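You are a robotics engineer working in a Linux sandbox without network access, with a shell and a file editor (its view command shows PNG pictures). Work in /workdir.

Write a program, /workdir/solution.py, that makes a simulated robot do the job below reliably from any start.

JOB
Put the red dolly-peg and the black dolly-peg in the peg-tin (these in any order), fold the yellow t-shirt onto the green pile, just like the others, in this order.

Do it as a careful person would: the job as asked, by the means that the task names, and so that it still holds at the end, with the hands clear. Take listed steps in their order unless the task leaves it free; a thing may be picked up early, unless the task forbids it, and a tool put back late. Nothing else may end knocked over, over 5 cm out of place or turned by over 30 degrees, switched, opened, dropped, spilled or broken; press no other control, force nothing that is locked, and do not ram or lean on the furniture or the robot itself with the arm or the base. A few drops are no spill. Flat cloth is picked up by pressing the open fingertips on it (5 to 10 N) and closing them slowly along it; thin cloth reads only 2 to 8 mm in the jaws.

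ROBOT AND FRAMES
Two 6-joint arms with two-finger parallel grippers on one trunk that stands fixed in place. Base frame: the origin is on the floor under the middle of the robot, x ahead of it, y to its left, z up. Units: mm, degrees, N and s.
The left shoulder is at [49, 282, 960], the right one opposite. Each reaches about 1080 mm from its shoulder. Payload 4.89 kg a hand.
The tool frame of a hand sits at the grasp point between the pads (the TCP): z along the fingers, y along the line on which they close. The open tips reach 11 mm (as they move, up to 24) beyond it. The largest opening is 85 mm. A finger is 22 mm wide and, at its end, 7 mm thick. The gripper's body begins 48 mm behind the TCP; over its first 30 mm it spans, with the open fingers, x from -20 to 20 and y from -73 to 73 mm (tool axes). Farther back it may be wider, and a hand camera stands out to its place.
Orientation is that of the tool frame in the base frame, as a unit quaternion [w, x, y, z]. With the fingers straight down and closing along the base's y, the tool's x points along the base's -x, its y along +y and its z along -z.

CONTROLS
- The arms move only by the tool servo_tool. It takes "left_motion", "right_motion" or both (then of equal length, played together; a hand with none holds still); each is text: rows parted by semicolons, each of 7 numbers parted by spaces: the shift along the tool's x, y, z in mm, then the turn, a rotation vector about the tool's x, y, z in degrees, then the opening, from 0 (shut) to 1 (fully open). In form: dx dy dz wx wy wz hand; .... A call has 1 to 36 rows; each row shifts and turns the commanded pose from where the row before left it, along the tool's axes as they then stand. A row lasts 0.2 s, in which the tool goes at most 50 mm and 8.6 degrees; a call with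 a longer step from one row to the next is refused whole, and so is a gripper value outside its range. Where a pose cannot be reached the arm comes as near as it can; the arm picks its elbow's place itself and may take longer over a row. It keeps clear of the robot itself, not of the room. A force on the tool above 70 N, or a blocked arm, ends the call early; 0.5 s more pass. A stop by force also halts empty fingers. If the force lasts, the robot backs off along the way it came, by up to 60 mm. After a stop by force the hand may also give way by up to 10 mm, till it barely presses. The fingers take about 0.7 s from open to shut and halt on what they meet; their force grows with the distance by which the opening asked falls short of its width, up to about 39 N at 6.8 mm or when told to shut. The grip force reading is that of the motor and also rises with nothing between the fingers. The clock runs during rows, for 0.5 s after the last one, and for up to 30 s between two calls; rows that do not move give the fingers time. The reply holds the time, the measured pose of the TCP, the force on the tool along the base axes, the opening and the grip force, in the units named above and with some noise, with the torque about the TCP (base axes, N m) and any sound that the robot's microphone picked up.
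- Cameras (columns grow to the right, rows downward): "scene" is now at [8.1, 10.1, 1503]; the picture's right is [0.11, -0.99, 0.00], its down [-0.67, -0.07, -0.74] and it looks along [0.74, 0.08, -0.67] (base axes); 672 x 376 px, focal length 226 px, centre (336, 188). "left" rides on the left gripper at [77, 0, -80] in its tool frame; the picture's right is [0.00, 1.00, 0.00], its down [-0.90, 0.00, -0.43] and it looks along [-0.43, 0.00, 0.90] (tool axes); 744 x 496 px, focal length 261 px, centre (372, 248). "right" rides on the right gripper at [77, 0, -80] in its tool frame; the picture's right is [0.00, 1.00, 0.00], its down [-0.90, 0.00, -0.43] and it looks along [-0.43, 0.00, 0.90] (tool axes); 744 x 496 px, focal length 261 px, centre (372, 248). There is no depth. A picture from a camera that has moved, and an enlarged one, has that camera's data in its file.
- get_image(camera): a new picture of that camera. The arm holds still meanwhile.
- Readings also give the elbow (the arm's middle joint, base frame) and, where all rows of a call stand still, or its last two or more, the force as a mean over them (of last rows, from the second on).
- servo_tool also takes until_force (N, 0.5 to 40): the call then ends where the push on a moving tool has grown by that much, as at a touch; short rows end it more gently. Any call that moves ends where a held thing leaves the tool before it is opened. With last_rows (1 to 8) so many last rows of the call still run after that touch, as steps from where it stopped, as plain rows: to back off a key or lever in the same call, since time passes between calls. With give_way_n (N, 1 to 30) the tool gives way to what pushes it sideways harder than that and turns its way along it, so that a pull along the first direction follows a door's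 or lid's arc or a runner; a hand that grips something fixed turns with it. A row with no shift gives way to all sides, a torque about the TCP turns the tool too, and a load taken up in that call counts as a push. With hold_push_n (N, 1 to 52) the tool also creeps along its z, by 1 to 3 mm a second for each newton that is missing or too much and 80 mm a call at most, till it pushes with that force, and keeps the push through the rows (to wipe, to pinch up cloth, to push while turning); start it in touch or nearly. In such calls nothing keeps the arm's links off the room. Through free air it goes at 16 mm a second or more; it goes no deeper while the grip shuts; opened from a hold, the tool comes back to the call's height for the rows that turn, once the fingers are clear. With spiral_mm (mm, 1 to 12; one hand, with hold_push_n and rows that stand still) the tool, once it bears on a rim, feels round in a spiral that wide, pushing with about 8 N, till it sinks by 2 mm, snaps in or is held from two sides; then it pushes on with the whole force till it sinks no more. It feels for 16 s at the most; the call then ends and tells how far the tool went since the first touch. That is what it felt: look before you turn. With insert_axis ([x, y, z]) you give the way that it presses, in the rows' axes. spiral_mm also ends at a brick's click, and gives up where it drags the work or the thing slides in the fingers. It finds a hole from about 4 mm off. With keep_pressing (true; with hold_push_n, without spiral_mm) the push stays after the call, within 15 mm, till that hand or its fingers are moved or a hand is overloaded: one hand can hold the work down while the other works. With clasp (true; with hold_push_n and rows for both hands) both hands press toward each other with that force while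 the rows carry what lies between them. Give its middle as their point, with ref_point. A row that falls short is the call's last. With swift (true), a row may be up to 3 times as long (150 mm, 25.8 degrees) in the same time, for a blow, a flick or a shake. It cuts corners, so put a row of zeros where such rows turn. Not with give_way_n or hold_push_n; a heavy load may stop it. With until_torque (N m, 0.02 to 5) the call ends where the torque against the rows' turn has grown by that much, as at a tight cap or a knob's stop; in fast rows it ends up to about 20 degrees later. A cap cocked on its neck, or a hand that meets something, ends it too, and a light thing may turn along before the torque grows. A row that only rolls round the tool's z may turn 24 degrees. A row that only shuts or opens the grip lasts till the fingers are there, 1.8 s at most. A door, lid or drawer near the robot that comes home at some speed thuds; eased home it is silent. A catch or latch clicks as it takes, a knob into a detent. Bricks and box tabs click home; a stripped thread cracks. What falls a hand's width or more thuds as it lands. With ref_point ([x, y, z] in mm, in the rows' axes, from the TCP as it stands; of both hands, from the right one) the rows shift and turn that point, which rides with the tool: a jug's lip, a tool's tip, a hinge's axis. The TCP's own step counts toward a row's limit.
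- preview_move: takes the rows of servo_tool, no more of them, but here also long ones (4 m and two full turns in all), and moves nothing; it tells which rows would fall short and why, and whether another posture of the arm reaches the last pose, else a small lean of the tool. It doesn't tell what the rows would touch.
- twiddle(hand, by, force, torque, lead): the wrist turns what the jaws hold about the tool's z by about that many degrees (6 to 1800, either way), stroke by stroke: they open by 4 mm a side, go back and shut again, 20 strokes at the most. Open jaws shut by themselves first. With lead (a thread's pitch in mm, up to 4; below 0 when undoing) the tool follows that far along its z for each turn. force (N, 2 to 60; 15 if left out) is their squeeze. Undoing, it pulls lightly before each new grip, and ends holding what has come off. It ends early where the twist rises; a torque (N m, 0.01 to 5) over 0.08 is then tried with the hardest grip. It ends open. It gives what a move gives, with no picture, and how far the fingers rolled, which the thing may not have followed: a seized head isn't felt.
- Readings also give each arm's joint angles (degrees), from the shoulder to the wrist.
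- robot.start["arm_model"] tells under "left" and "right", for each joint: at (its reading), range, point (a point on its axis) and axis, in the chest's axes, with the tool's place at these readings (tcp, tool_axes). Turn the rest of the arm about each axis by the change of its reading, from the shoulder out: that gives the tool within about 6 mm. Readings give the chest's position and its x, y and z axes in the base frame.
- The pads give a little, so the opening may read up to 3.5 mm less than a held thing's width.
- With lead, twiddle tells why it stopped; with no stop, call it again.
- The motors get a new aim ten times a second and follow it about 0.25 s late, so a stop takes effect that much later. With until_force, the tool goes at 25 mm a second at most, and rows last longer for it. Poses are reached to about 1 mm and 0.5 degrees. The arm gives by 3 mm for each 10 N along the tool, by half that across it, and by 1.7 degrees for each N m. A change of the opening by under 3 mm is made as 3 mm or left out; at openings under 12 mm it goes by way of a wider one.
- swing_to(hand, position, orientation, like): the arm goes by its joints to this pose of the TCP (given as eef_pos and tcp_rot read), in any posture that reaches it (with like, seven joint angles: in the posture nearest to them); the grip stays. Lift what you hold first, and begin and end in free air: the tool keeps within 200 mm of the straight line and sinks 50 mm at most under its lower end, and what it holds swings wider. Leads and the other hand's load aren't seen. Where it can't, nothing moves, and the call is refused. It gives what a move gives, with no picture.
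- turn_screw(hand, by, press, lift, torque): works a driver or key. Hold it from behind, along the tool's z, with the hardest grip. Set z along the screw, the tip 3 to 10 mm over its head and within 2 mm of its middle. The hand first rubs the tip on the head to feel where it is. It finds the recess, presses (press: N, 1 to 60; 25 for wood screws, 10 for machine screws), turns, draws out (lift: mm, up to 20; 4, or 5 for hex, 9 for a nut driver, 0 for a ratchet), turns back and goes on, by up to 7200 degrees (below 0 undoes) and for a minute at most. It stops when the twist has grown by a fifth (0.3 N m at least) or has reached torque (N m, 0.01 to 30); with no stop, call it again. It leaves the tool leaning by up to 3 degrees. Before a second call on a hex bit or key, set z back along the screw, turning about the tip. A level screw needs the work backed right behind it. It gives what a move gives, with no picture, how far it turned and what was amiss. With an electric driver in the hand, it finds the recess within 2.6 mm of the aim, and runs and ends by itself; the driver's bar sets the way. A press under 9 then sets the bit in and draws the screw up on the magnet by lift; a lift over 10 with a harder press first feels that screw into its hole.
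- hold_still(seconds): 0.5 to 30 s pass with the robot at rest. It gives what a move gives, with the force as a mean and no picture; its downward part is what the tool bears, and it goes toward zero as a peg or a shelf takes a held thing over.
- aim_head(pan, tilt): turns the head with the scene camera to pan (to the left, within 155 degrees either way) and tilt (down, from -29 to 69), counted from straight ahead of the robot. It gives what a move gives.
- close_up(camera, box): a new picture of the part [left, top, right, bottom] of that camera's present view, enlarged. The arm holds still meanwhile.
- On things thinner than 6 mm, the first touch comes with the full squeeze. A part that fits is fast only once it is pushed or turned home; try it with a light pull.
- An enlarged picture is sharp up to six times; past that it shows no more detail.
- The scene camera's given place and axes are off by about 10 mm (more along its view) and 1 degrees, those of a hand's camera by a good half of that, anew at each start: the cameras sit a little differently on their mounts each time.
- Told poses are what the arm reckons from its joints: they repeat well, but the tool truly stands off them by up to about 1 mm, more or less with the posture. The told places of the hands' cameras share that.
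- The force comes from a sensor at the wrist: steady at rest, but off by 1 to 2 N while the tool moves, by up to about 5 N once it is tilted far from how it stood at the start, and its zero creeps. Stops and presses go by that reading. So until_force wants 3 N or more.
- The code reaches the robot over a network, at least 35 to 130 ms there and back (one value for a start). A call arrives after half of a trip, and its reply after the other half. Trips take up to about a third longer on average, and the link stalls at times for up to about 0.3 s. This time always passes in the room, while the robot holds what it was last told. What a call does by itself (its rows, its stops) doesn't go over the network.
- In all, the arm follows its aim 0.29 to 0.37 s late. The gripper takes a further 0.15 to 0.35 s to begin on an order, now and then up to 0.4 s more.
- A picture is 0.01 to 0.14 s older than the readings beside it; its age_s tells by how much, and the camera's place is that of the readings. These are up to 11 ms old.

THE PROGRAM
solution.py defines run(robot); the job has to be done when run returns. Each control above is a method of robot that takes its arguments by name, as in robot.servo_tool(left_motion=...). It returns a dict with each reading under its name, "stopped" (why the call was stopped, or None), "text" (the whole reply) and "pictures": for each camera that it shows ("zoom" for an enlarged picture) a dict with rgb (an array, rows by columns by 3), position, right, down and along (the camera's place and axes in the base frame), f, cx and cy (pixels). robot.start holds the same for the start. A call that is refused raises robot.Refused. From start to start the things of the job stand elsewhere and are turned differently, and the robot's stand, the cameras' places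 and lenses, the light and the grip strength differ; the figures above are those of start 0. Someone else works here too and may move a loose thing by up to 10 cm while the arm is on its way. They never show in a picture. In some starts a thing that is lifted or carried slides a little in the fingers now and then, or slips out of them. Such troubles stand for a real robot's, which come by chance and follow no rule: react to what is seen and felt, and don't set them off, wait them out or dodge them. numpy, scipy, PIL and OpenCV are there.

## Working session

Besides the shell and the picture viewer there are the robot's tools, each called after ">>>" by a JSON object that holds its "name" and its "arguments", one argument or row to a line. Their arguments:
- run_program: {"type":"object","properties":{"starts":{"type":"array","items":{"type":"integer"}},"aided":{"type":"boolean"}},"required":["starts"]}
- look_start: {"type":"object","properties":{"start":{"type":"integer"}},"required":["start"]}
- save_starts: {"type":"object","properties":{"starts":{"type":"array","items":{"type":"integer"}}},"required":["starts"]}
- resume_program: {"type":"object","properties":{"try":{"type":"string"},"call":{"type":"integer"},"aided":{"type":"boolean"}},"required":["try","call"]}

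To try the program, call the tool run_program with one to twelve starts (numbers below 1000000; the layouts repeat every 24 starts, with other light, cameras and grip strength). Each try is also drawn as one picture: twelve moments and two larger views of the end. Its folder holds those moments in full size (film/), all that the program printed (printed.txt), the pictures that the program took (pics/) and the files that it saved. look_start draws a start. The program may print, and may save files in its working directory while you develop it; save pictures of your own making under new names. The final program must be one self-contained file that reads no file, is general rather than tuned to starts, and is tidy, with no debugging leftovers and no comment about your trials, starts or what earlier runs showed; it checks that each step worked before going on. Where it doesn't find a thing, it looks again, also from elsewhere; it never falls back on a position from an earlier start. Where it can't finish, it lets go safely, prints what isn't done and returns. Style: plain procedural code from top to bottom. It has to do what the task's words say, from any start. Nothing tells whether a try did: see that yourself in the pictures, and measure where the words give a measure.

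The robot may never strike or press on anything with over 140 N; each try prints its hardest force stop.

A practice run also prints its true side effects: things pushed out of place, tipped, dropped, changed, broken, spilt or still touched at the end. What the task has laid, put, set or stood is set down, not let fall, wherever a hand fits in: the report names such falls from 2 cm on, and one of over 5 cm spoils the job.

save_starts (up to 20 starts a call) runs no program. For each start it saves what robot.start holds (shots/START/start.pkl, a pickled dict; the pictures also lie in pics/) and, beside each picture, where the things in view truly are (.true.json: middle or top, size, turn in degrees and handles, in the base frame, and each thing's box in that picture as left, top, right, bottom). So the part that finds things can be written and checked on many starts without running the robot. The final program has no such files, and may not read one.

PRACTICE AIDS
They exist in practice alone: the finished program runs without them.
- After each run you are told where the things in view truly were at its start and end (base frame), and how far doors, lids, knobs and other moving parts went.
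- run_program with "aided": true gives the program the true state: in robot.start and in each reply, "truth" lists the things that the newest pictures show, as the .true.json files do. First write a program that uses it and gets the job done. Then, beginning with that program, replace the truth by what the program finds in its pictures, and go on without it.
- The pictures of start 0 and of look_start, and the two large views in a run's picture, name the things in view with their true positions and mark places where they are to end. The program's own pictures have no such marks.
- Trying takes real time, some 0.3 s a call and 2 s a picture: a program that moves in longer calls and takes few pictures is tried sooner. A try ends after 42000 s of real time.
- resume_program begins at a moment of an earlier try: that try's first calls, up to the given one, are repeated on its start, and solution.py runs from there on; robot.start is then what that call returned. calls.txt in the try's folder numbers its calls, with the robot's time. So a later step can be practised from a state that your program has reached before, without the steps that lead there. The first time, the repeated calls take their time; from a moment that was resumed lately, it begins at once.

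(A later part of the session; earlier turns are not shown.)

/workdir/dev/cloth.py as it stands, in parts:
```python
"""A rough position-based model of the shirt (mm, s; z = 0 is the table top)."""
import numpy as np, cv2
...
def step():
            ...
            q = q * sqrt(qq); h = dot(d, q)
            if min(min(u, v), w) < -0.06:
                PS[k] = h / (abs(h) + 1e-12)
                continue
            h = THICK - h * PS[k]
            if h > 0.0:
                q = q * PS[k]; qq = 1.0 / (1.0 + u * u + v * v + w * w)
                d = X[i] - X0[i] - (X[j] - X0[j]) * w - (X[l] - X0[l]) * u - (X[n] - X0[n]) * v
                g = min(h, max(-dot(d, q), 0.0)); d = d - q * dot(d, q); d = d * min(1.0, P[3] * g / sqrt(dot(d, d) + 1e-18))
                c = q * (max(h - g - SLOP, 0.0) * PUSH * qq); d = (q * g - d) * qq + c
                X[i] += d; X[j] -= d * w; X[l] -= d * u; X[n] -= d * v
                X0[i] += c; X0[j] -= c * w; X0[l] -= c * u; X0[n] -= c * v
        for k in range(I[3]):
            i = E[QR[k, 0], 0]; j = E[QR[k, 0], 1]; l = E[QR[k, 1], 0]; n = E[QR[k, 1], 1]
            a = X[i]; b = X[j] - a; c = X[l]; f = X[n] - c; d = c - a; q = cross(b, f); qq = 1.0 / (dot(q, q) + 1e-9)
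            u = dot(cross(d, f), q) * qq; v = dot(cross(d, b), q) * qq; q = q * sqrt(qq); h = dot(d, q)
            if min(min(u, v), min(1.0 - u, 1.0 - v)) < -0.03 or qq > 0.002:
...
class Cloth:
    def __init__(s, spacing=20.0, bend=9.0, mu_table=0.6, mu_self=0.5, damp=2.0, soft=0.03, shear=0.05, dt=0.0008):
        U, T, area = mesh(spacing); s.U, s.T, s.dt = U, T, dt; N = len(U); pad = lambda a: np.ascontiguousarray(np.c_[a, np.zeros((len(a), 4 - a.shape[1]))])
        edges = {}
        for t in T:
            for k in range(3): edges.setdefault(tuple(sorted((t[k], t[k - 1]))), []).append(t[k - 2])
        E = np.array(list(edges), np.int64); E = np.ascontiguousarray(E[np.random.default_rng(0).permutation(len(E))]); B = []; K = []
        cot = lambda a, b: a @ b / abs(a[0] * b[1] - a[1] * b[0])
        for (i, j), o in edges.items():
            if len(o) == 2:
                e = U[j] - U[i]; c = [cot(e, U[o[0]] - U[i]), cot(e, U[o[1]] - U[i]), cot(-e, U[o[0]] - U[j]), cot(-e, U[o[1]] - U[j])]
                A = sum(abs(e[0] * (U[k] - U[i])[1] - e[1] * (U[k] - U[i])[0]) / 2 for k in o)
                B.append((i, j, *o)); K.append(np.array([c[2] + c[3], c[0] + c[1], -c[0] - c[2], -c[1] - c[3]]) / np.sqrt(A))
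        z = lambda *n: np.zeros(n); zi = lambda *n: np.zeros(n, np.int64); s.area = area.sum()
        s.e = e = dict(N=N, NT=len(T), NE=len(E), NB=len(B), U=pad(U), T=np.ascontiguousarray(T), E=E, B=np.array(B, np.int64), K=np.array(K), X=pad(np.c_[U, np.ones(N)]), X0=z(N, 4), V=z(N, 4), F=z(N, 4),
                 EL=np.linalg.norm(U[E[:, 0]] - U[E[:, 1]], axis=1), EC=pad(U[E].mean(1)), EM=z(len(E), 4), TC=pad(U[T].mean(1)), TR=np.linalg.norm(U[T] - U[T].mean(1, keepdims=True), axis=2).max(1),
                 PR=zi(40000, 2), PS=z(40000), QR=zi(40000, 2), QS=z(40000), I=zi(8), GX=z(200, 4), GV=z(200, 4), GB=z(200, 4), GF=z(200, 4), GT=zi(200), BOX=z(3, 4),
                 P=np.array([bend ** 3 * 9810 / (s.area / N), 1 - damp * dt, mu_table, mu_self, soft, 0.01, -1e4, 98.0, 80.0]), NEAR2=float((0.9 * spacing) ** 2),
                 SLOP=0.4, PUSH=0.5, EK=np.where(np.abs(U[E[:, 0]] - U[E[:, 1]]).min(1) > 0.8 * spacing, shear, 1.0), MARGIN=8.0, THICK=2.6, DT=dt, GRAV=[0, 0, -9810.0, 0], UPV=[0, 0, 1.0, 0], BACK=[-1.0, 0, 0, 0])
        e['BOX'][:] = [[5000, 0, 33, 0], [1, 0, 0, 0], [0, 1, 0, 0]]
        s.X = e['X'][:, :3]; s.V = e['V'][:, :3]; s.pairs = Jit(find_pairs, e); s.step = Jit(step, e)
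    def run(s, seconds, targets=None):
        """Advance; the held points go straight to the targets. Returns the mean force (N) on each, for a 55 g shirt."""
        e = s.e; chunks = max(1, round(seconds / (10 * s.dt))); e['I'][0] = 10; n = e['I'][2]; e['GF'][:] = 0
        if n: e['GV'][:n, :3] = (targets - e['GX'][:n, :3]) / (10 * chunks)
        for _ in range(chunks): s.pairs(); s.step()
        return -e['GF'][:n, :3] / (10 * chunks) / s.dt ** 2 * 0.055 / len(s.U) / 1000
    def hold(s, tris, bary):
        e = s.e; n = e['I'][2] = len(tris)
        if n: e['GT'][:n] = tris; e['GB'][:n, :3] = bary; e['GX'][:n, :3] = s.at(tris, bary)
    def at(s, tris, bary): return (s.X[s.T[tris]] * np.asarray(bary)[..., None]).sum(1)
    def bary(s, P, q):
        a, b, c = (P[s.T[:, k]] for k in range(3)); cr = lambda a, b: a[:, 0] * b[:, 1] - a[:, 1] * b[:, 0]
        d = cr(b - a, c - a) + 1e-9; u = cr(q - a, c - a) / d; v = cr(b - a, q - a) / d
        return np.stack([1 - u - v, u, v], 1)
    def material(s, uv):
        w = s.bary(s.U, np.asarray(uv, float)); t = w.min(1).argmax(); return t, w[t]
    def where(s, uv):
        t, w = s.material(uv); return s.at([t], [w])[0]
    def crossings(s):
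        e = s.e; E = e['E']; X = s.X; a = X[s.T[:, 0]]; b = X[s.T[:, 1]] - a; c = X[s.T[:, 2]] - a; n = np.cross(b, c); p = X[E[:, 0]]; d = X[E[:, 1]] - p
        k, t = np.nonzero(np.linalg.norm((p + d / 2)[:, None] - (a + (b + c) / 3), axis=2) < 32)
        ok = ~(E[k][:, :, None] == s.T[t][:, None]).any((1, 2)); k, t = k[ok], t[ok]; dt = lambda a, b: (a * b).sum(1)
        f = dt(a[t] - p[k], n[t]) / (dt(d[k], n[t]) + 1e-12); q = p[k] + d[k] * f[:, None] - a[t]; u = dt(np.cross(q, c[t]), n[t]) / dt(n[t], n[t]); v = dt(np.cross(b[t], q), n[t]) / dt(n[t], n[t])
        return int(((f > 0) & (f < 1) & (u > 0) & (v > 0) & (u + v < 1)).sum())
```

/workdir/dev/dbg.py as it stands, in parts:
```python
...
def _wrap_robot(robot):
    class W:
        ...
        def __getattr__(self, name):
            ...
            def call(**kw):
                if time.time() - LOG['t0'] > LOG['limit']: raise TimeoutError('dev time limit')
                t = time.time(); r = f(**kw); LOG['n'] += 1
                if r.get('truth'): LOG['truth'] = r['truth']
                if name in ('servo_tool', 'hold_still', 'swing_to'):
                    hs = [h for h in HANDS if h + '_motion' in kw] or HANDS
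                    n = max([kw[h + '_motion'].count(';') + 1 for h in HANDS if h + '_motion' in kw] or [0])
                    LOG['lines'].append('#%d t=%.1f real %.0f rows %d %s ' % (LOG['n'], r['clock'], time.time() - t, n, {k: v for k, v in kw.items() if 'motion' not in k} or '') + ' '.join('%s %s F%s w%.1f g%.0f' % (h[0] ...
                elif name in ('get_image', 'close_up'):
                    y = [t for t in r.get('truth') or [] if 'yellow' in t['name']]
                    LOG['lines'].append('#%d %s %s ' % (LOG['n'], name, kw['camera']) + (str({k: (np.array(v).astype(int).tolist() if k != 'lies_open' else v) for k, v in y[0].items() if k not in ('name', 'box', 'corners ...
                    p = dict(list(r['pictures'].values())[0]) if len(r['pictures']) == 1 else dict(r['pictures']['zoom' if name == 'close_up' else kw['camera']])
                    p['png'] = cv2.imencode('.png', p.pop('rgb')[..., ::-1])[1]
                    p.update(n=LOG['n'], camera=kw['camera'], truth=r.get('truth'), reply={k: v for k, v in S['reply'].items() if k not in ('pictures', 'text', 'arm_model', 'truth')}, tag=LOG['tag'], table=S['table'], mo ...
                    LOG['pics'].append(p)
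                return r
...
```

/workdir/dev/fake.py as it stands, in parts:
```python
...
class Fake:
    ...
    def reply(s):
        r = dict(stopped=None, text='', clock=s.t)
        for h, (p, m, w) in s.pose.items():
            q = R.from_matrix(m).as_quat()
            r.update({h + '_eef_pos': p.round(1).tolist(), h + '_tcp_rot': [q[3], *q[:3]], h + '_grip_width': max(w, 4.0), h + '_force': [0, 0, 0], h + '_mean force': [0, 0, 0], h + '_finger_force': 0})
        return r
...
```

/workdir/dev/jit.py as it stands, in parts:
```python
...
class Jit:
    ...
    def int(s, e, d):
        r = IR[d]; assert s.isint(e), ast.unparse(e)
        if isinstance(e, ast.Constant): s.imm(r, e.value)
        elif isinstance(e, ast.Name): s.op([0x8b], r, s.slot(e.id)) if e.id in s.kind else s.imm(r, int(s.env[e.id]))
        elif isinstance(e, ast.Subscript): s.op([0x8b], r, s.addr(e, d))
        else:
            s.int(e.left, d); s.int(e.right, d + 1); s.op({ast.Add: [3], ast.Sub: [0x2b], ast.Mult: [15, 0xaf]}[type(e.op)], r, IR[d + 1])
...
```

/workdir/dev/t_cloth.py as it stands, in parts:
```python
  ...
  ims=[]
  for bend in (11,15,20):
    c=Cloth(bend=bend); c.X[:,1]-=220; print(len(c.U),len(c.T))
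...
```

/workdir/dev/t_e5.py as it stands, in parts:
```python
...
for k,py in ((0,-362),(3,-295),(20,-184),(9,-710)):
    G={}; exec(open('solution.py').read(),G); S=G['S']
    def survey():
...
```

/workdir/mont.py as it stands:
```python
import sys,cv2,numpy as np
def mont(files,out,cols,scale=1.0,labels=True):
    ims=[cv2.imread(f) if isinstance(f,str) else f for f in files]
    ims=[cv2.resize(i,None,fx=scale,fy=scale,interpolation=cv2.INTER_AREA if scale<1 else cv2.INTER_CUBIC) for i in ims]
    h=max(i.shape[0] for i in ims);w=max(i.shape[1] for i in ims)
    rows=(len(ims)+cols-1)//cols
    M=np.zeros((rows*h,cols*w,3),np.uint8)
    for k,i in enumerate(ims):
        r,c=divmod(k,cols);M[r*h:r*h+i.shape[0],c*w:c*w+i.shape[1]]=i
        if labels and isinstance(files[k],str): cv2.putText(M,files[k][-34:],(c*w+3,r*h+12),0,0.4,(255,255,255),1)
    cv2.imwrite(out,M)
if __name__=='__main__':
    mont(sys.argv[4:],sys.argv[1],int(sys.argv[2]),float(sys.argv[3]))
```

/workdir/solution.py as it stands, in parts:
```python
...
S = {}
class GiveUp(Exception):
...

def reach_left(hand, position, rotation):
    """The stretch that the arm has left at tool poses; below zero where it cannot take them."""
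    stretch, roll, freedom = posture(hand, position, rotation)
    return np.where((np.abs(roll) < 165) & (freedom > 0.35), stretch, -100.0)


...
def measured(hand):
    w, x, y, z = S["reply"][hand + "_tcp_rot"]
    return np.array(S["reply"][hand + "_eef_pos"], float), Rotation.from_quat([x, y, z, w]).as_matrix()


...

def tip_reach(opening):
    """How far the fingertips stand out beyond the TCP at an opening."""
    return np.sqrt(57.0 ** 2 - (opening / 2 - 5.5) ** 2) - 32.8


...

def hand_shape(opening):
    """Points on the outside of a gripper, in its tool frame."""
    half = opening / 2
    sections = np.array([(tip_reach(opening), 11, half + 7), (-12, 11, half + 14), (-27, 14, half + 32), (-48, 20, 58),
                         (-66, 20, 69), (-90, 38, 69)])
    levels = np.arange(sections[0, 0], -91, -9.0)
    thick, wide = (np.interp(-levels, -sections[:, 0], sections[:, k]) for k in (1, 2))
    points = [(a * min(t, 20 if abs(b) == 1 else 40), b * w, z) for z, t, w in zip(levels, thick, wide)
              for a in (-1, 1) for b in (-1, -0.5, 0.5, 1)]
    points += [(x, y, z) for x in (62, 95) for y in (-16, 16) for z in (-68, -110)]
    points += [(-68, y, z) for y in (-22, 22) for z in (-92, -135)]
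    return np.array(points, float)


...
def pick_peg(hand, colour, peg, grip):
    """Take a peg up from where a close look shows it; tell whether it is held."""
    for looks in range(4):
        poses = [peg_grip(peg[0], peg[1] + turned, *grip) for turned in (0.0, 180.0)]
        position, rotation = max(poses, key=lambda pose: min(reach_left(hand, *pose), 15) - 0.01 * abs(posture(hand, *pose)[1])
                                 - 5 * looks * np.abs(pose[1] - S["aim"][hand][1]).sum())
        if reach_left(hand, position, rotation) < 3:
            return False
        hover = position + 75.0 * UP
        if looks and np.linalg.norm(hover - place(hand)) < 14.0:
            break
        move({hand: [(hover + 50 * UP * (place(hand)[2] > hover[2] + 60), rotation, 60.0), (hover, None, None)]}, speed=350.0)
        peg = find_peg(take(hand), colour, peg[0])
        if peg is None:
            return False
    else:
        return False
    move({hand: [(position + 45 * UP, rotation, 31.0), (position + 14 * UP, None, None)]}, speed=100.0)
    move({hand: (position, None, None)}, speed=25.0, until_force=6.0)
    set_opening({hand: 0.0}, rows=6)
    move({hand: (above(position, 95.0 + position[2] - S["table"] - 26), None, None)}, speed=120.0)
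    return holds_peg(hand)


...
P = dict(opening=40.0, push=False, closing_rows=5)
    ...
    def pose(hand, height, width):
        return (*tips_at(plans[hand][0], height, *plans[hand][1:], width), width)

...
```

View /workdir/v/a.png

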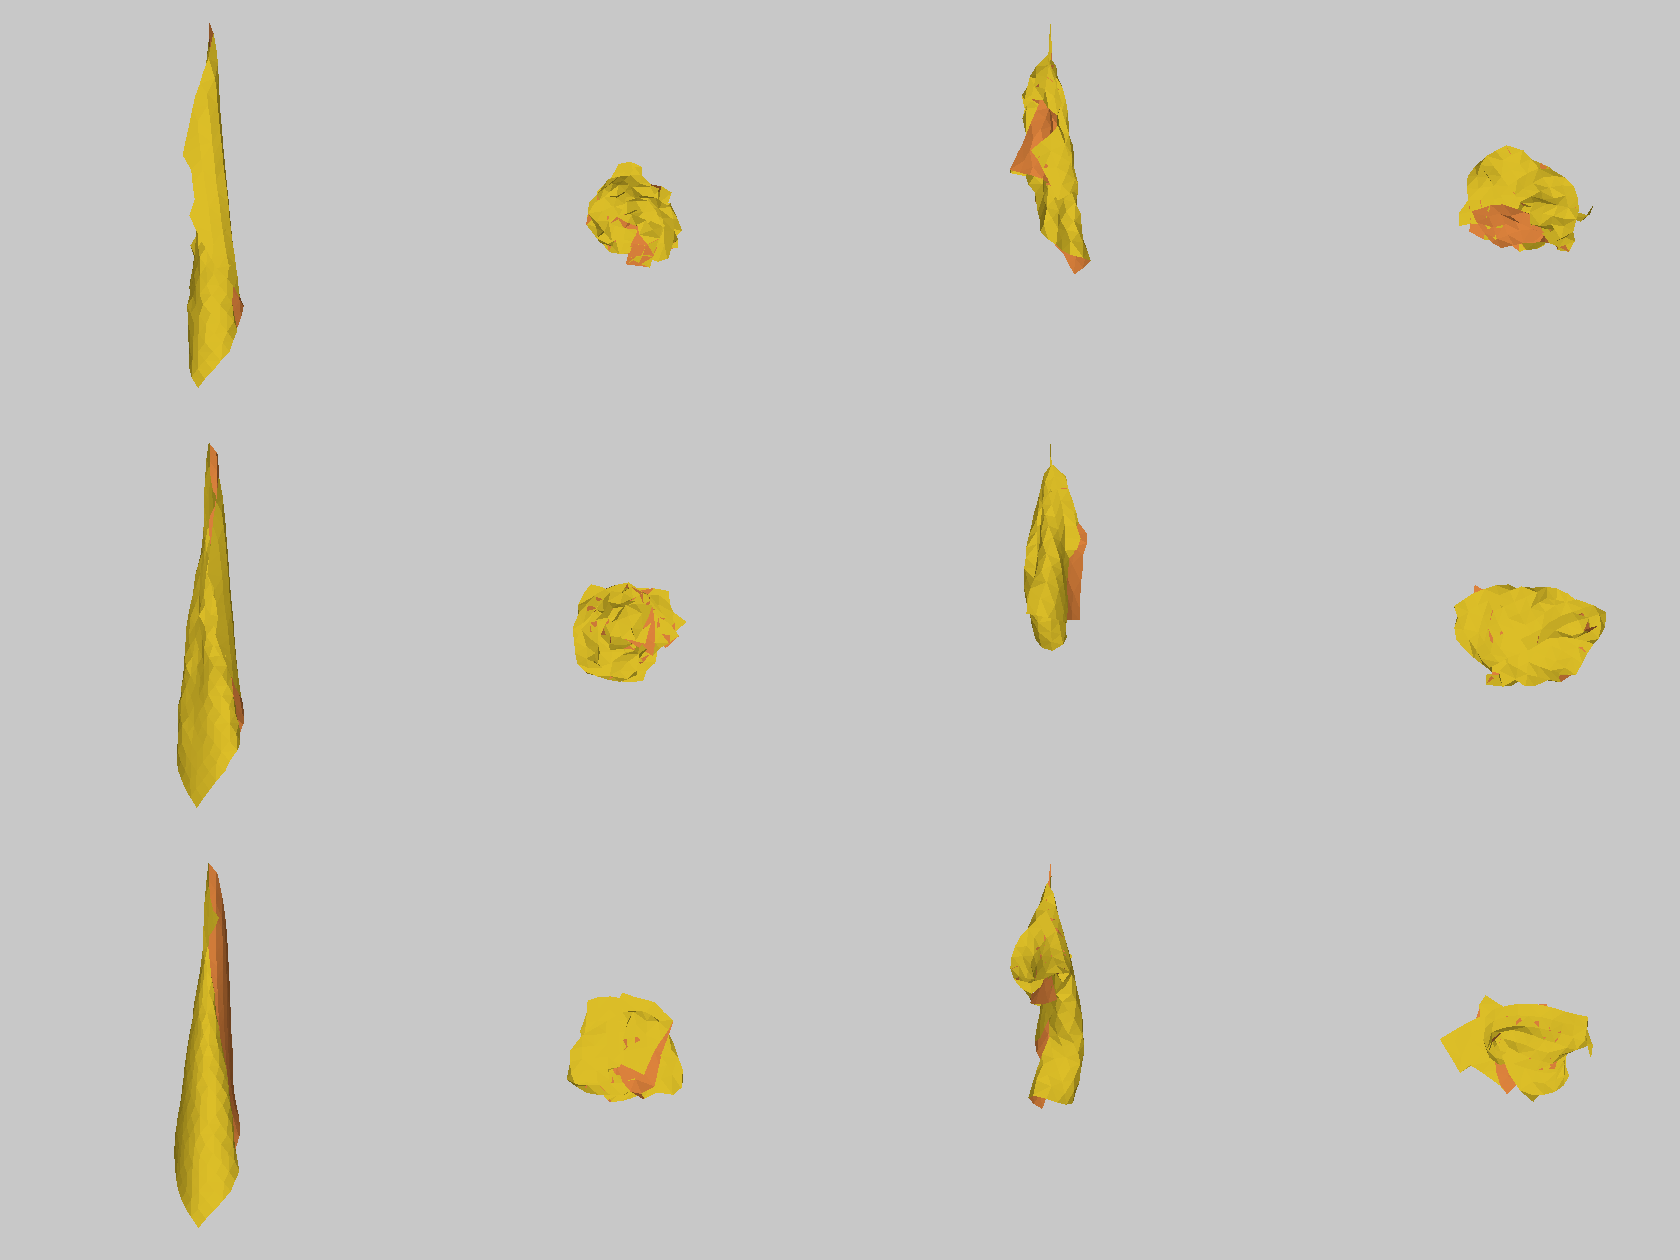

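```bash
cd /workdir; python3 - <<'E'
s=open('dev/cloth.py').read()
s=s.replace("g = min(h, max(-dot(d, q), 0.0));","g = max(h * ALPHA - dot(d, q) * min(h * 0.3, 1.0), 0.0);")
s=s.replace("SLOP=0.4","ALPHA=0.02, SLOP=1.7").replace("soft=0.03, shear=0.05","soft=0.3, shear=0.5").replace("THICK=2.6","THICK=3.0").replace("mu_self=0.5","mu_self=0.4")
open('dev/cloth.py','w').write(s)
E
sed -i 's/(11,15,20)/(13,18,24)/' dev/t_cloth.py; python3 dev/t_cloth.py
```

```text
376 666
0.9843134880065918 [[-0.00469209 -0.00224917 -0.52872483]] [ 10 258   1 290] [375, 511, 486, 248] 32.9381771774262 0
2.2898049354553223 [  10 1276    0 1561] 68.29570352227154 75.17344821969141 0
376 666
0.9264030456542969 [[-0.00507888 -0.0023331  -0.52922997]] [ 10 181   1 159] [370, 508, 485, 247] 56.54997158339725 0
2.1629810333251953 [  10 1343    0 1697] 84.47757501746068 111.27598521401438 5
376 666
0.848752498626709 [[-0.00446725 -0.00156848 -0.52867534]] [10 38  1 22] [346, 510, 485, 241] 38.308568626019834 0
1.8878059387207031 [  10  939    0 1195] 76.5827330645859 38.965862711640845 0
```

View /workdir/v/a.png

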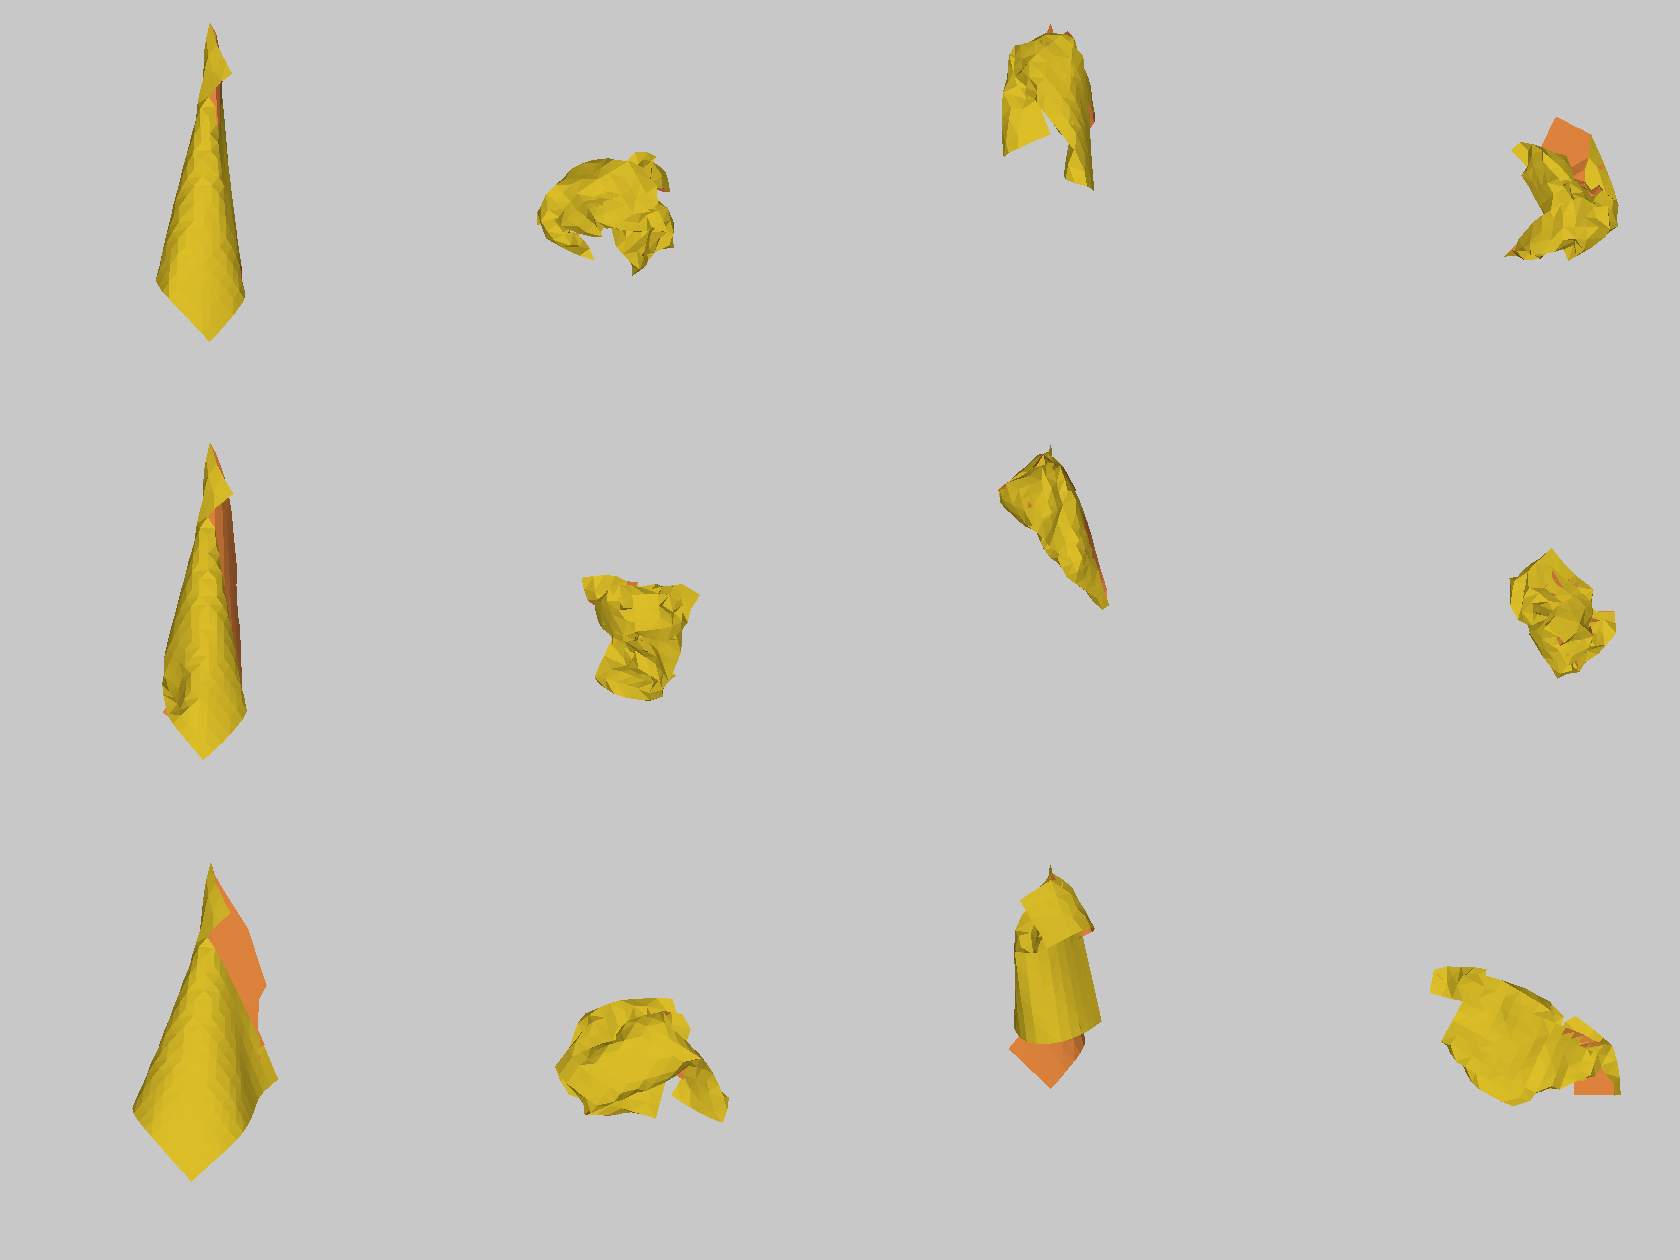

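```bash
cd /workdir; cat > dev/world.py <<'E'
"""A stand-in robot round the rough cloth model."""
import sys; sys.path[:0] = ['/workdir/dev', '/workdir']
import numpy as np, cv2, pickle, os
from scipy.spatial.transform import Rotation as R
from cloth import Cloth
from jit import Jit
from mont import mont
cv2.setNumThreads(1)
Z0 = np.array([0, 0, 740.0])
def raster():
    for t in range(I[0]):
        a = A[t, 0]; y = BF[t, 1]
        for r in range(BX[t, 1], BX[t, 3]):
            x = BF[t, 0]
            for c in range(BX[t, 0], BX[t, 2]):
                w = CX[t] * x + CY[t] * y + C0[t]
                if min(min(w.x, w.y), w.z) > -1e-9:
                    d = dot(w, A[t]); k = r * I[1] + c
                    if d > ZB[k]:
                        ZB[k] = d; ID[k] = t; BW[k] = w * A[t] / d
                x += 1.0
            y += 1.0
RE = dict(I=np.zeros(4, np.int64), BX=np.zeros((4000, 4), np.int64), ID=np.zeros(744 * 496, np.int64), ZB=np.zeros(744 * 496), BW=np.zeros((744 * 496, 4)), **{k: np.zeros((4000, 4)) for k in ('A', 'BF', 'CX', 'CY', 'C0')})
RASTER = Jit(raster, RE)
def rasterise(pix, invz, T, W, H):
    ok = np.nonzero((invz[T] > 0).all(1))[0]; P = pix[T[ok]]; n = len(ok)
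    M = np.concatenate([P, np.ones((n, 3, 1))], 2); M[:, 0, 0] += 1e-7; M[:, 1, 1] += 1e-7; Mi = np.linalg.inv(M)
    lo = np.clip(np.ceil(P.min(1)), 0, (W, H)); hi = np.clip(np.floor(P.max(1)) + 1, 0, (W, H))
    RE['BX'][:n] = np.c_[lo, hi]; RE['BF'][:n, :2] = lo; RE['A'][:n, :3] = invz[T[ok]]
    for k, name in enumerate(('CX', 'CY', 'C0')): RE[name][:n, :3] = Mi[:, k]
    RE['I'][:2] = n, W; RE['ID'][:] = n; RE['ZB'][:] = 0; RASTER()
    return np.append(ok, -1)[RE['ID'][:W * H]].reshape(H, W), RE['BW'][:W * H, :3].reshape(H, W, 3), RE['ZB'][:W * H].reshape(H, W)
def tube(a, b, r, n=8, r2=None):
    d = (b - a) / np.linalg.norm(b - a); u = np.cross(d, [.3, .5, .81]); u /= np.linalg.norm(u); v = np.cross(d, u)
    ring = np.array([u * np.cos(t) + v * np.sin(t) for t in np.arange(n) * 2 * np.pi / n])
    return np.vstack([a + r * ring, b + (r2 or r) * ring, a, b]), np.array([t for k in range(n) for j in [(k + 1) % n] for t in ((k, j, n + k), (j, n + j, n + k), (k, j, 2 * n), (n + k, n + j, 2 * n + 1))])
BOXT = np.array([(0,1,3),(0,3,2),(4,5,7),(4,7,6),(0,1,5),(0,5,4),(2,3,7),(2,7,6),(0,2,6),(0,6,4),(1,3,7),(1,7,5)])
def box(p, m, lo, hi): return p + np.array([(x, y, z) for x in (lo[0], hi[0]) for y in (lo[1], hi[1]) for z in (lo[2], hi[2])]) @ m.T, BOXT
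def capsules(h, p, m):
    sg = 1.0 if h == 'left' else -1.0; base = np.array([60, 420 * sg, 960.]); z = m[:, 2]; w = p - 242 * z; d = w - base
    a = np.arctan2(d[1], d[0]) + sg * np.arcsin(134 / max(np.hypot(*d[:2]), 135)); u = np.array([np.cos(a), np.sin(a), 0]); n = np.array([-u[1], u[0], 0])
    link = np.cross(z, n); link /= np.linalg.norm(link); end = w - 100 * link; r = (end - base) @ u; hh = end[2] - 960; D = min(np.hypot(r, hh), 816.9)
    e = np.arctan2(hh, r) + np.arccos((425 ** 2 + D * D - 392 ** 2) / (2 * 425 * D)); elbow = base + 425 * (u * np.cos(e) + np.array([0, 0, np.sin(e)])); w1 = base + r * u + [0, 0, hh]
    return [(p - 90 * z, w, 40), (w, end, 42), (end, w1, 42), (w1, elbow, 42), (elbow - sg * 138 * n, base - sg * 138 * n, 58), (elbow, elbow - sg * 138 * n, 60),
            (p + m @ [0, -50, -70], p + m @ [0, 50, -70], 24), (p + m @ [77, 0, -80], p + m @ [40, 0, -130], 17), (p + 12 * z, p - 50 * z, 16)]
def gap(A, B):
    t = np.linspace(0, 1, 9)[:, None]; f = lambda C: (np.concatenate([a + t * (b - a) for a, b, r in C]), np.repeat([c[2] for c in C], 9))
    (p, r), (q, s) = f(A), f(B); return (np.linalg.norm(p[:, None] - q, axis=2) - r[:, None] - s).min()
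class World:
    class Refused(Exception): pass
    def __init__(s, G, seed=0, pile=None, **kw):
        s.G = G; s.rng = rng = np.random.default_rng(seed); s.c = Cloth(**{**dict(bend=16.0), **kw}); s.t = 0; s.active = 0; s.warn = []; s.film = []; s.slip = 0
        py = rng.uniform(-600, -190); s.pile = np.array(pile if pile is not None else [rng.uniform(760, 850), py, rng.uniform(-30, 30)])
        right = max(s.pile[1] - rng.uniform(290, 430), -1005); s.edges = (590.0, right, right + 1400); a = np.radians(s.pile[2])
        s.pm = np.array([[np.cos(a), -np.sin(a), 0], [np.sin(a), np.cos(a), 0], [0, 0, 1]])
        s.c.e['BOX'][:, :3] = [[*s.pile[:2], 33], s.pm[:, 0], s.pm[:, 1]]; s.c.e['P'][6] = 590
        s.pose = {h: [np.array([540, y, 1130.]), np.diag([-1., 1, -1]), 85.0] for h, y in (('left', 610), ('right', -610))}
        s.held = {'left': None, 'right': None}; s.force = {h: np.zeros(3) for h in s.pose}; s.head = (4.0, 37.0); s.start = s.reply()
    def lay(s, x, y, deg, face_up=False):
        c = s.c; a = np.radians(deg); u = c.U[:, 0] * (1 if face_up else -1); v = c.U[:, 1] - 215
        c.X[:] = np.c_[x + v * np.cos(a) + u * np.sin(a), y + v * np.sin(a) - u * np.cos(a), 1 + 0 * u]; c.V[:] = 0
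    def heap(s):
        c, rng = s.c, s.rng; x, y = rng.uniform(780, 880), s.pile[1] + rng.uniform(620, 760); s.lay(900, y, rng.uniform(0, 360), rng.random() < .3)
        t, w = c.material((rng.uniform(-110, 110), rng.uniform(130, 380))); c.hold([t], [w]); top = np.array([[x, y, 400.]]); c.run(1.3, top); c.run(.8, top)
        c.run(1.0, top + [*rng.normal(size=2) * 40, -290]); c.hold([], []); c.run(1.2); c.X[:, :2] += (x, y) - c.X[:, :2].mean(0); c.run(.3); c.V[:] = 0
    def truth(s):
        c = s.c; return [dict(name='yellow harvest t-shirt', centre=c.X.mean(0) + Z0, own_corners=[c.where(u) + Z0 for u in ((140, 5), (-140, 5), (-243, 326), (243, 326))], neck=c.where((0, 415)) + Z0, lies_open=round(s.cover(), 2))]
    def cover(s):
        im = np.zeros((800, 1200), np.uint8)
        for t in ((s.c.X[s.c.T][..., :2] - (400, -1100))[..., ::-1] / 2 * 16).astype(np.int32): cv2.fillConvexPoly(im, t, 1, 8, 4)
        return (im.sum() * 4 - 0.5 * 4 * (cv2.morphologyEx(im, cv2.MORPH_GRADIENT, np.ones((2, 2))).sum())) / s.c.area
    def reply(s, stopped=None):
        r = dict(stopped=stopped, text='', clock=s.t)
        for h, (p, m, w) in s.pose.items():
            q = R.from_matrix(m).as_quat(); f = s.force[h].round(1).tolist()
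            r.update({h + '_eef_pos': p.round(1).tolist(), h + '_tcp_rot': [q[3], *q[:3]], h + '_grip_width': max(w, min(2.0 * len(s.held[h][0]) / 2, 9) if s.held[h] else 0), h + '_force': f, h + '_mean force': f, h + '_finger_force': 0})
        return r
    def grab(s, h, w0):
        p, m, _ = s.pose[h]; c = s.c; T, B, L = [], [], []; tip = p + 22 * m[:, 2] - Z0; pitch = abs(m[2, 0])
        def column(x, y):
            q = tip + m[:, 0] * x + m[:, 1] * y; w = c.bary(c.X[:, :2], q[:2]); t = np.nonzero(w.min(1) >= 0)[0]; z = c.at(t, w[t])[:, 2] if len(t) else np.zeros(0)
            keep = (z > tip[2] - 11 * pitch - 9) & (z < tip[2] + 75); o = np.argsort(-z[keep]); return t[keep][o], w[t][keep][o]
        for x in (-6, 6):
            cols = {y: column(x, y) for y in (-w0 / 2 - 2, -w0 / 4, 0, w0 / 4, w0 / 2 + 2)}; ys = list(cols); used = []
            for y in (ys[0], ys[4], ys[2], ys[1], ys[3]):
                for k, (t, w) in enumerate(zip(*cols[y])):
                    uv = w @ c.U[c.T[t]]; outer = abs(y) > w0 / 2
                    if outer or all(np.linalg.norm(uv - u) > w0 * .8 + 10 for u in used):
                        used.append(uv); T.append(t); B.append(w); L.append((x, np.sign(y) * (1.5 + 2.0 * (len(cols[y][0]) - 1 - k)), 21 - 11 * pitch if outer else 15 - 2.5 * (len(cols[y][0]) - k)))
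        if T: s.held[h] = [T, B, np.array(L), (c.at(T, B) + Z0 - p) @ m, 0.0]
        s.sync()
    def sync(s):
        H = [v for v in s.held.values() if v]; s.c.hold(sum([v[0] for v in H], []), sum([v[1] for v in H], []))
    def advance(s, dt):
        s.t += dt; H = {h: v for h, v in s.held.items() if v}
        if not H and np.percentile(np.abs(s.c.V), 99) < 6 and s.t > getattr(s, 'awake', 0): return
        if H: s.awake = s.t + .6
        elif s.t > getattr(s, 'awake', 0) + 1.5: s.c.V[:] = 0; return
        s.active += dt; tg = []
        for h, v in H.items():
            v[4] = min(1, v[4] + dt / .45); p, m, _ = s.pose[h]; tg.append(p - Z0 + (v[3] + v[4] * (v[2] - v[3])) @ m.T)
        tg = np.concatenate(tg) if tg else None
        if H: tg[:, 2] = np.maximum(tg[:, 2], 1.0)
        F = s.c.run(dt, tg); k = 0; s.force = {h: np.zeros(3) for h in s.pose}
        for h, v in H.items(): s.force[h] = F[k:k + len(v[0])].sum(0); k += len(v[0])
    def hold_still(s, seconds): s.advance(seconds + .5); return s.reply()
    def aim_head(s, pan, tilt): s.head = (pan, tilt); return s.reply()
    def servo_tool(s, **kw):
        f = 3 if kw.get('swift') else 1; G = s.G
        rows = {h: np.array([[float(v) for v in r.split()] for r in kw[h + '_motion'].split(';')]) for h in s.pose if h + '_motion' in kw}; n = len(list(rows.values())[0]); assert n <= 36
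        stopped = None; f0 = {h: s.force[h].copy() for h in s.pose}; s.advance(.15)
        for k in range(n):
            a = {h: list(s.pose[h]) for h in rows}; dt = .2
            for h in rows:
                r = rows[h][k]; assert np.linalg.norm(r[:3]) <= 50 * f and np.linalg.norm(r[3:6]) <= 8.6 * f, r
                if 'until_force' in kw: dt = max(dt, np.linalg.norm(r[:3]) / 25)
                if r[6] * 85 < a[h][2] - 2 and not s.held[h]:
                    s.wide = getattr(s, 'wide', {}); s.wide.setdefault(h, a[h][2])
                    if r[6] * 85 < 14 and a[h][2] >= 14: s.grab(h, s.wide[h])
                else: getattr(s, 'wide', {}).pop(h, None)
                if r[6] * 85 > 15 and s.held[h] or s.held[h] and s.rng.random() < s.slip: s.held[h] = None; s.sync(); stopped = None if r[6] * 85 > 15 else 'the held thing left the tool'
            parts = int(np.ceil(dt / .1))
            for j in range(1, parts + 1):
                for h in rows:
                    r = rows[h][k]; p, m, w = a[h]; s.pose[h] = [p + m @ r[:3] * j / parts, m @ R.from_rotvec(r[3:6] * j / parts, degrees=True).as_matrix(), r[6] * 85]
                    if 'until_force' in kw and (f0[h] - s.force[h]) @ (m @ r[:3]) / (np.linalg.norm(r[:3]) + 1e-9) > kw['until_force'] * .4: stopped = 'the force changed'
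                s.advance(dt / parts)
                if stopped: break
            for h in rows:
                p, m, w = s.pose[h]; left = G['reach_left'](h, p, m)
                if left < -3: s.warn.append(('reach', h, G['LOG']['tag'], int(left)))
                if np.linalg.norm(s.force[h]) > 12: s.warn.append(('pull', h, G['LOG']['tag'], int(np.linalg.norm(s.force[h]))))
                pts = p + G['hand_shape'](w) @ m.T
                if pts[:, 2].min() < 736: s.warn.append(('table', h, G['LOG']['tag'], int(pts[:, 2].min())))
                loc = np.abs((pts - [*s.pile[:2], 740]) @ s.pm)
                if (loc < (105, 88, 38)).all(1).any(): s.warn.append(('pile', h, G['LOG']['tag'], 0))
            g = gap(*[capsules(h, *s.pose[h][:2]) for h in s.pose])
            if g < 15: s.warn.append(('arms', '', G['LOG']['tag'], int(g)))
            if stopped: break
        s.advance(.5); return s.reply(stopped)
    def camera(s, name):
        if name == 'scene':
            a, t = np.radians(s.head); al = np.array([np.cos(a) * np.cos(t), np.sin(a) * np.cos(t), -np.sin(t)]); r = np.array([np.sin(a), -np.cos(a), 0])
            return dict(position=np.array([8., 10, 1503]), right=r, down=np.cross(al, r), along=al, f=226.0, cx=336.0, cy=188.0), 672, 376
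        p, m, _ = s.pose[name]
        return dict(position=p + m @ [77, 0, -80], right=m[:, 1], down=m @ [-.902, 0, -.432], along=m @ [-.432, 0, .902], f=261.0, cx=372.0, cy=248.0), 744, 496
    def render(s, cam, W, H, name='', arms=True, faces=False):
        c = s.c; parts = [(c.X + Z0, c.T), box(np.array([*s.pile[:2], 740]), s.pm, (-107, -88, 0), (107, 88, 41)), box(np.array([*s.pile[:2], 740]), s.pm, (-85, -35, 0), (-20, 35, 41.5))]
        for h, (p, m, w) in s.pose.items():
            if not arms: break
            parts += [box(p, m, (-11, sg * w / 2, -45), (11, sg * (w / 2 + 8), s.G['tip_reach'](w))) for sg in (-1, 1)]
            parts += [tube(*cp) for k, cp in enumerate(capsules(h, p, m)[:8]) if h != name or k == 6]
        off = np.cumsum([0] + [len(p[0]) for p in parts]); X = np.concatenate([p[0] for p in parts]); T = np.concatenate([p[1] + o for p, o in zip(parts, off)]); who = np.repeat(np.arange(len(parts)), [len(p[1]) for p in parts])
        A = np.stack([cam['right'], cam['down'], cam['along']], 1); L = (X - cam['position']) @ A; invz = np.where(L[:, 2] > 10, 1 / np.maximum(L[:, 2], 1), 0)
        ids, bw, zb = rasterise(cam['f'] * L[:, :2] * invz[:, None] + (cam['cx'] - .5, cam['cy'] - .5), invz, T, W, H)
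        u, v = np.meshgrid((np.arange(W, dtype='f4') + .5 - cam['cx']) / cam['f'], (np.arange(H, dtype='f4') + .5 - cam['cy']) / cam['f']); ray = [A[k, 0] * u + A[k, 1] * v + A[k, 2] for k in range(3)]
        d = (740 - cam['position'][2]) / np.minimum(ray[2], -1e-6); x = cam['position'][0] + d * ray[0]; y = cam['position'][1] + d * ray[1]
        table = (x > 590) & (x < 1400) & (y > s.edges[1]) & (y < s.edges[2]); im = np.where(table[..., None], np.uint8([165, 155, 140]), np.uint8([95, 88, 82]))
        on = (ids >= 0) & ~(table & (zb * d < .999)); t = ids[on]; n = np.cross(X[T[:, 1]] - X[T[:, 0]], X[T[:, 2]] - X[T[:, 0]]); n /= np.linalg.norm(n, axis=1)[:, None] + 1e-9
        col = np.array([(165, 128, 40), (75, 110, 60), (90, 55, 100)] + [(45, 45, 45)] * len(parts), float)[who][t]
        front = (((cam['position'] - X[T[:, 0]]) * n).sum(1) > 0)[t]; cl = who[t] == 0; uv = (c.U[c.T[t[cl]]] * bw[on][cl][..., None]).sum(1)
        cc = col[cl]; pr = front[cl] & (uv[:, 1] < 305) & (np.abs(uv[:, 0]) < (uv[:, 1] - 232) * .55); cc[pr] = (100, 55, 95)
        if faces: cc[~front[cl]] = (190, 110, 50); cc[(uv[:, 1] > 395) & (np.abs(uv[:, 0]) < 55)] *= .6; cc[uv[:, 1] < 12] *= .75
        col[cl] = cc; im[on] = np.clip(col * (.6 + .45 * np.abs(n @ [.3, .25, .92]))[t][:, None], 0, 255)
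        return dict(cam, rgb=im)
    def get_image(s, camera):
        return dict(pictures={camera: s.render(*s.camera(camera), camera)}, truth=s.truth())
    def close_up(s, camera, box):
        cam, W, H = s.camera(camera); k = min(W / (box[2] - box[0]), H / (box[3] - box[1]))
        cam.update(f=cam['f'] * k, cx=(cam['cx'] - (box[0] + box[2]) / 2) * k + W / 2, cy=(cam['cy'] - (box[1] + box[3]) / 2) * k + H / 2)
        return dict(pictures=dict(zoom=s.render(cam, W, H, camera)), truth=s.truth())
    def snap(s, label='', size=200, span=700.0, centre=None):
        m = (s.c.X.max(0) + s.c.X.min(0)) / 2 if centre is None else centre; high = s.c.X[:, 2].max() > 160
        cam = dict(position=m + Z0 + [-5000, 0, 0], right=[0, -1., 0], down=[0, 0, -1.], along=[1., 0, 0]) if high else dict(position=np.array([m[0], m[1], 5740.]), right=[0, -1., 0], down=[-1., 0, 0], along=[0, 0, -1.])
        im = np.ascontiguousarray(s.render(dict(cam, f=5000 * size / span, cx=size / 2, cy=size / 2), size, size, arms=False, faces=True)['rgb'][..., ::-1])
        for h in s.pose:
            if s.held[h]:
                d = s.pose[h][0] + 20 * s.pose[h][1][:, 2] - cam['position']; cv2.circle(im, tuple((np.array([d @ cam['right'], d @ cam['down']]) * size / span + size / 2).astype(int)), 3, (0, 0, 0), -1)
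        cv2.putText(im, label, (2, 11), 0, .38, (255, 255, 255), 1); s.film.append(im); return im
def start(src, seed, **kw):
    G = {}; exec(compile(src, 'solution.py', 'exec'), G); w = World(G, seed, **kw); G['begin'](w); S = G['S']
    S.update(edges=w.edges, pile=np.array([*w.pile, 202, 170, 40.]), tin=np.array([1070, w.pile[1], 90, 165, 96, 40.]), white={c: np.array([165, 155, 140.]) for c in ('scene', 'left', 'right')})
    S['whole']['scene'] = dict(w.get_image('scene')['pictures']['scene'], camera='scene'); return G, w
def source(*extra):
    import glob; return ''.join(open(f).read() for f in sorted(glob.glob('/workdir/src/*.py')) + ['/workdir/dev/dbg.py'] + ['/workdir/dev/%s.py' % e for e in extra])
def sheet(films, out='v/a.png', cols=None):
    cols = cols or max(map(len, films)); z = np.zeros_like(films[0][0]); mont([im for f in films for im in (f + [z] * cols)[:cols]], out, cols)
def pmap(f, items):
    import multiprocessing as mp
    with mp.get_context('fork').Pool(2) as p: return p.map(f, items, 1)
E
cat > dev/l1.py <<'E'
from world import *
import time
def one(seed):
    G,w=start(source('e5'),seed); w.heap(); w.snap('heap')
    G.update(begin=lambda r:None,survey=lambda:None,put_pegs_in_tin=lambda:[],layout=lambda r:[0,1,3,5,9,12,13,19][seed%8]); G['S']['robot']=r=G['_wrap_robot'](w)
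    t0=G['tag']
    def tag(t):
        if G['LOG']['tag'][:3] in('han','lay','dia','tip','fla'): w.snap(G['LOG']['tag'])
        t0(t)
    G['tag']=tag; t=time.time()
    G['main'](r); w.snap('end'); print(seed,time.time()-t,w.active,w.c.crossings(),sorted(set(x[:3] for x in w.warn)))
    return w.film
sheet(pmap(one,range(6)),cols=9)
E
python3 dev/l1.py
```

```text
no diagonal
1 25.56966757774353 57.80000000000035 159 []
no diagonal
2 27.582560539245605 57.60000000000036 250 []
done 0.4 sim 114.84999999999835
4 40.95766830444336 86.34999999999965 373 [('reach', 'right', 'flat')]
no diagonal
0 25.565311670303345 59.400000000000375 192 []
no diagonal
3 32.435829162597656 58.00000000000036 391 []
done 0.56 sim 79.39999999999985
5 24.175215244293213 63.00000000000045 106 []
```

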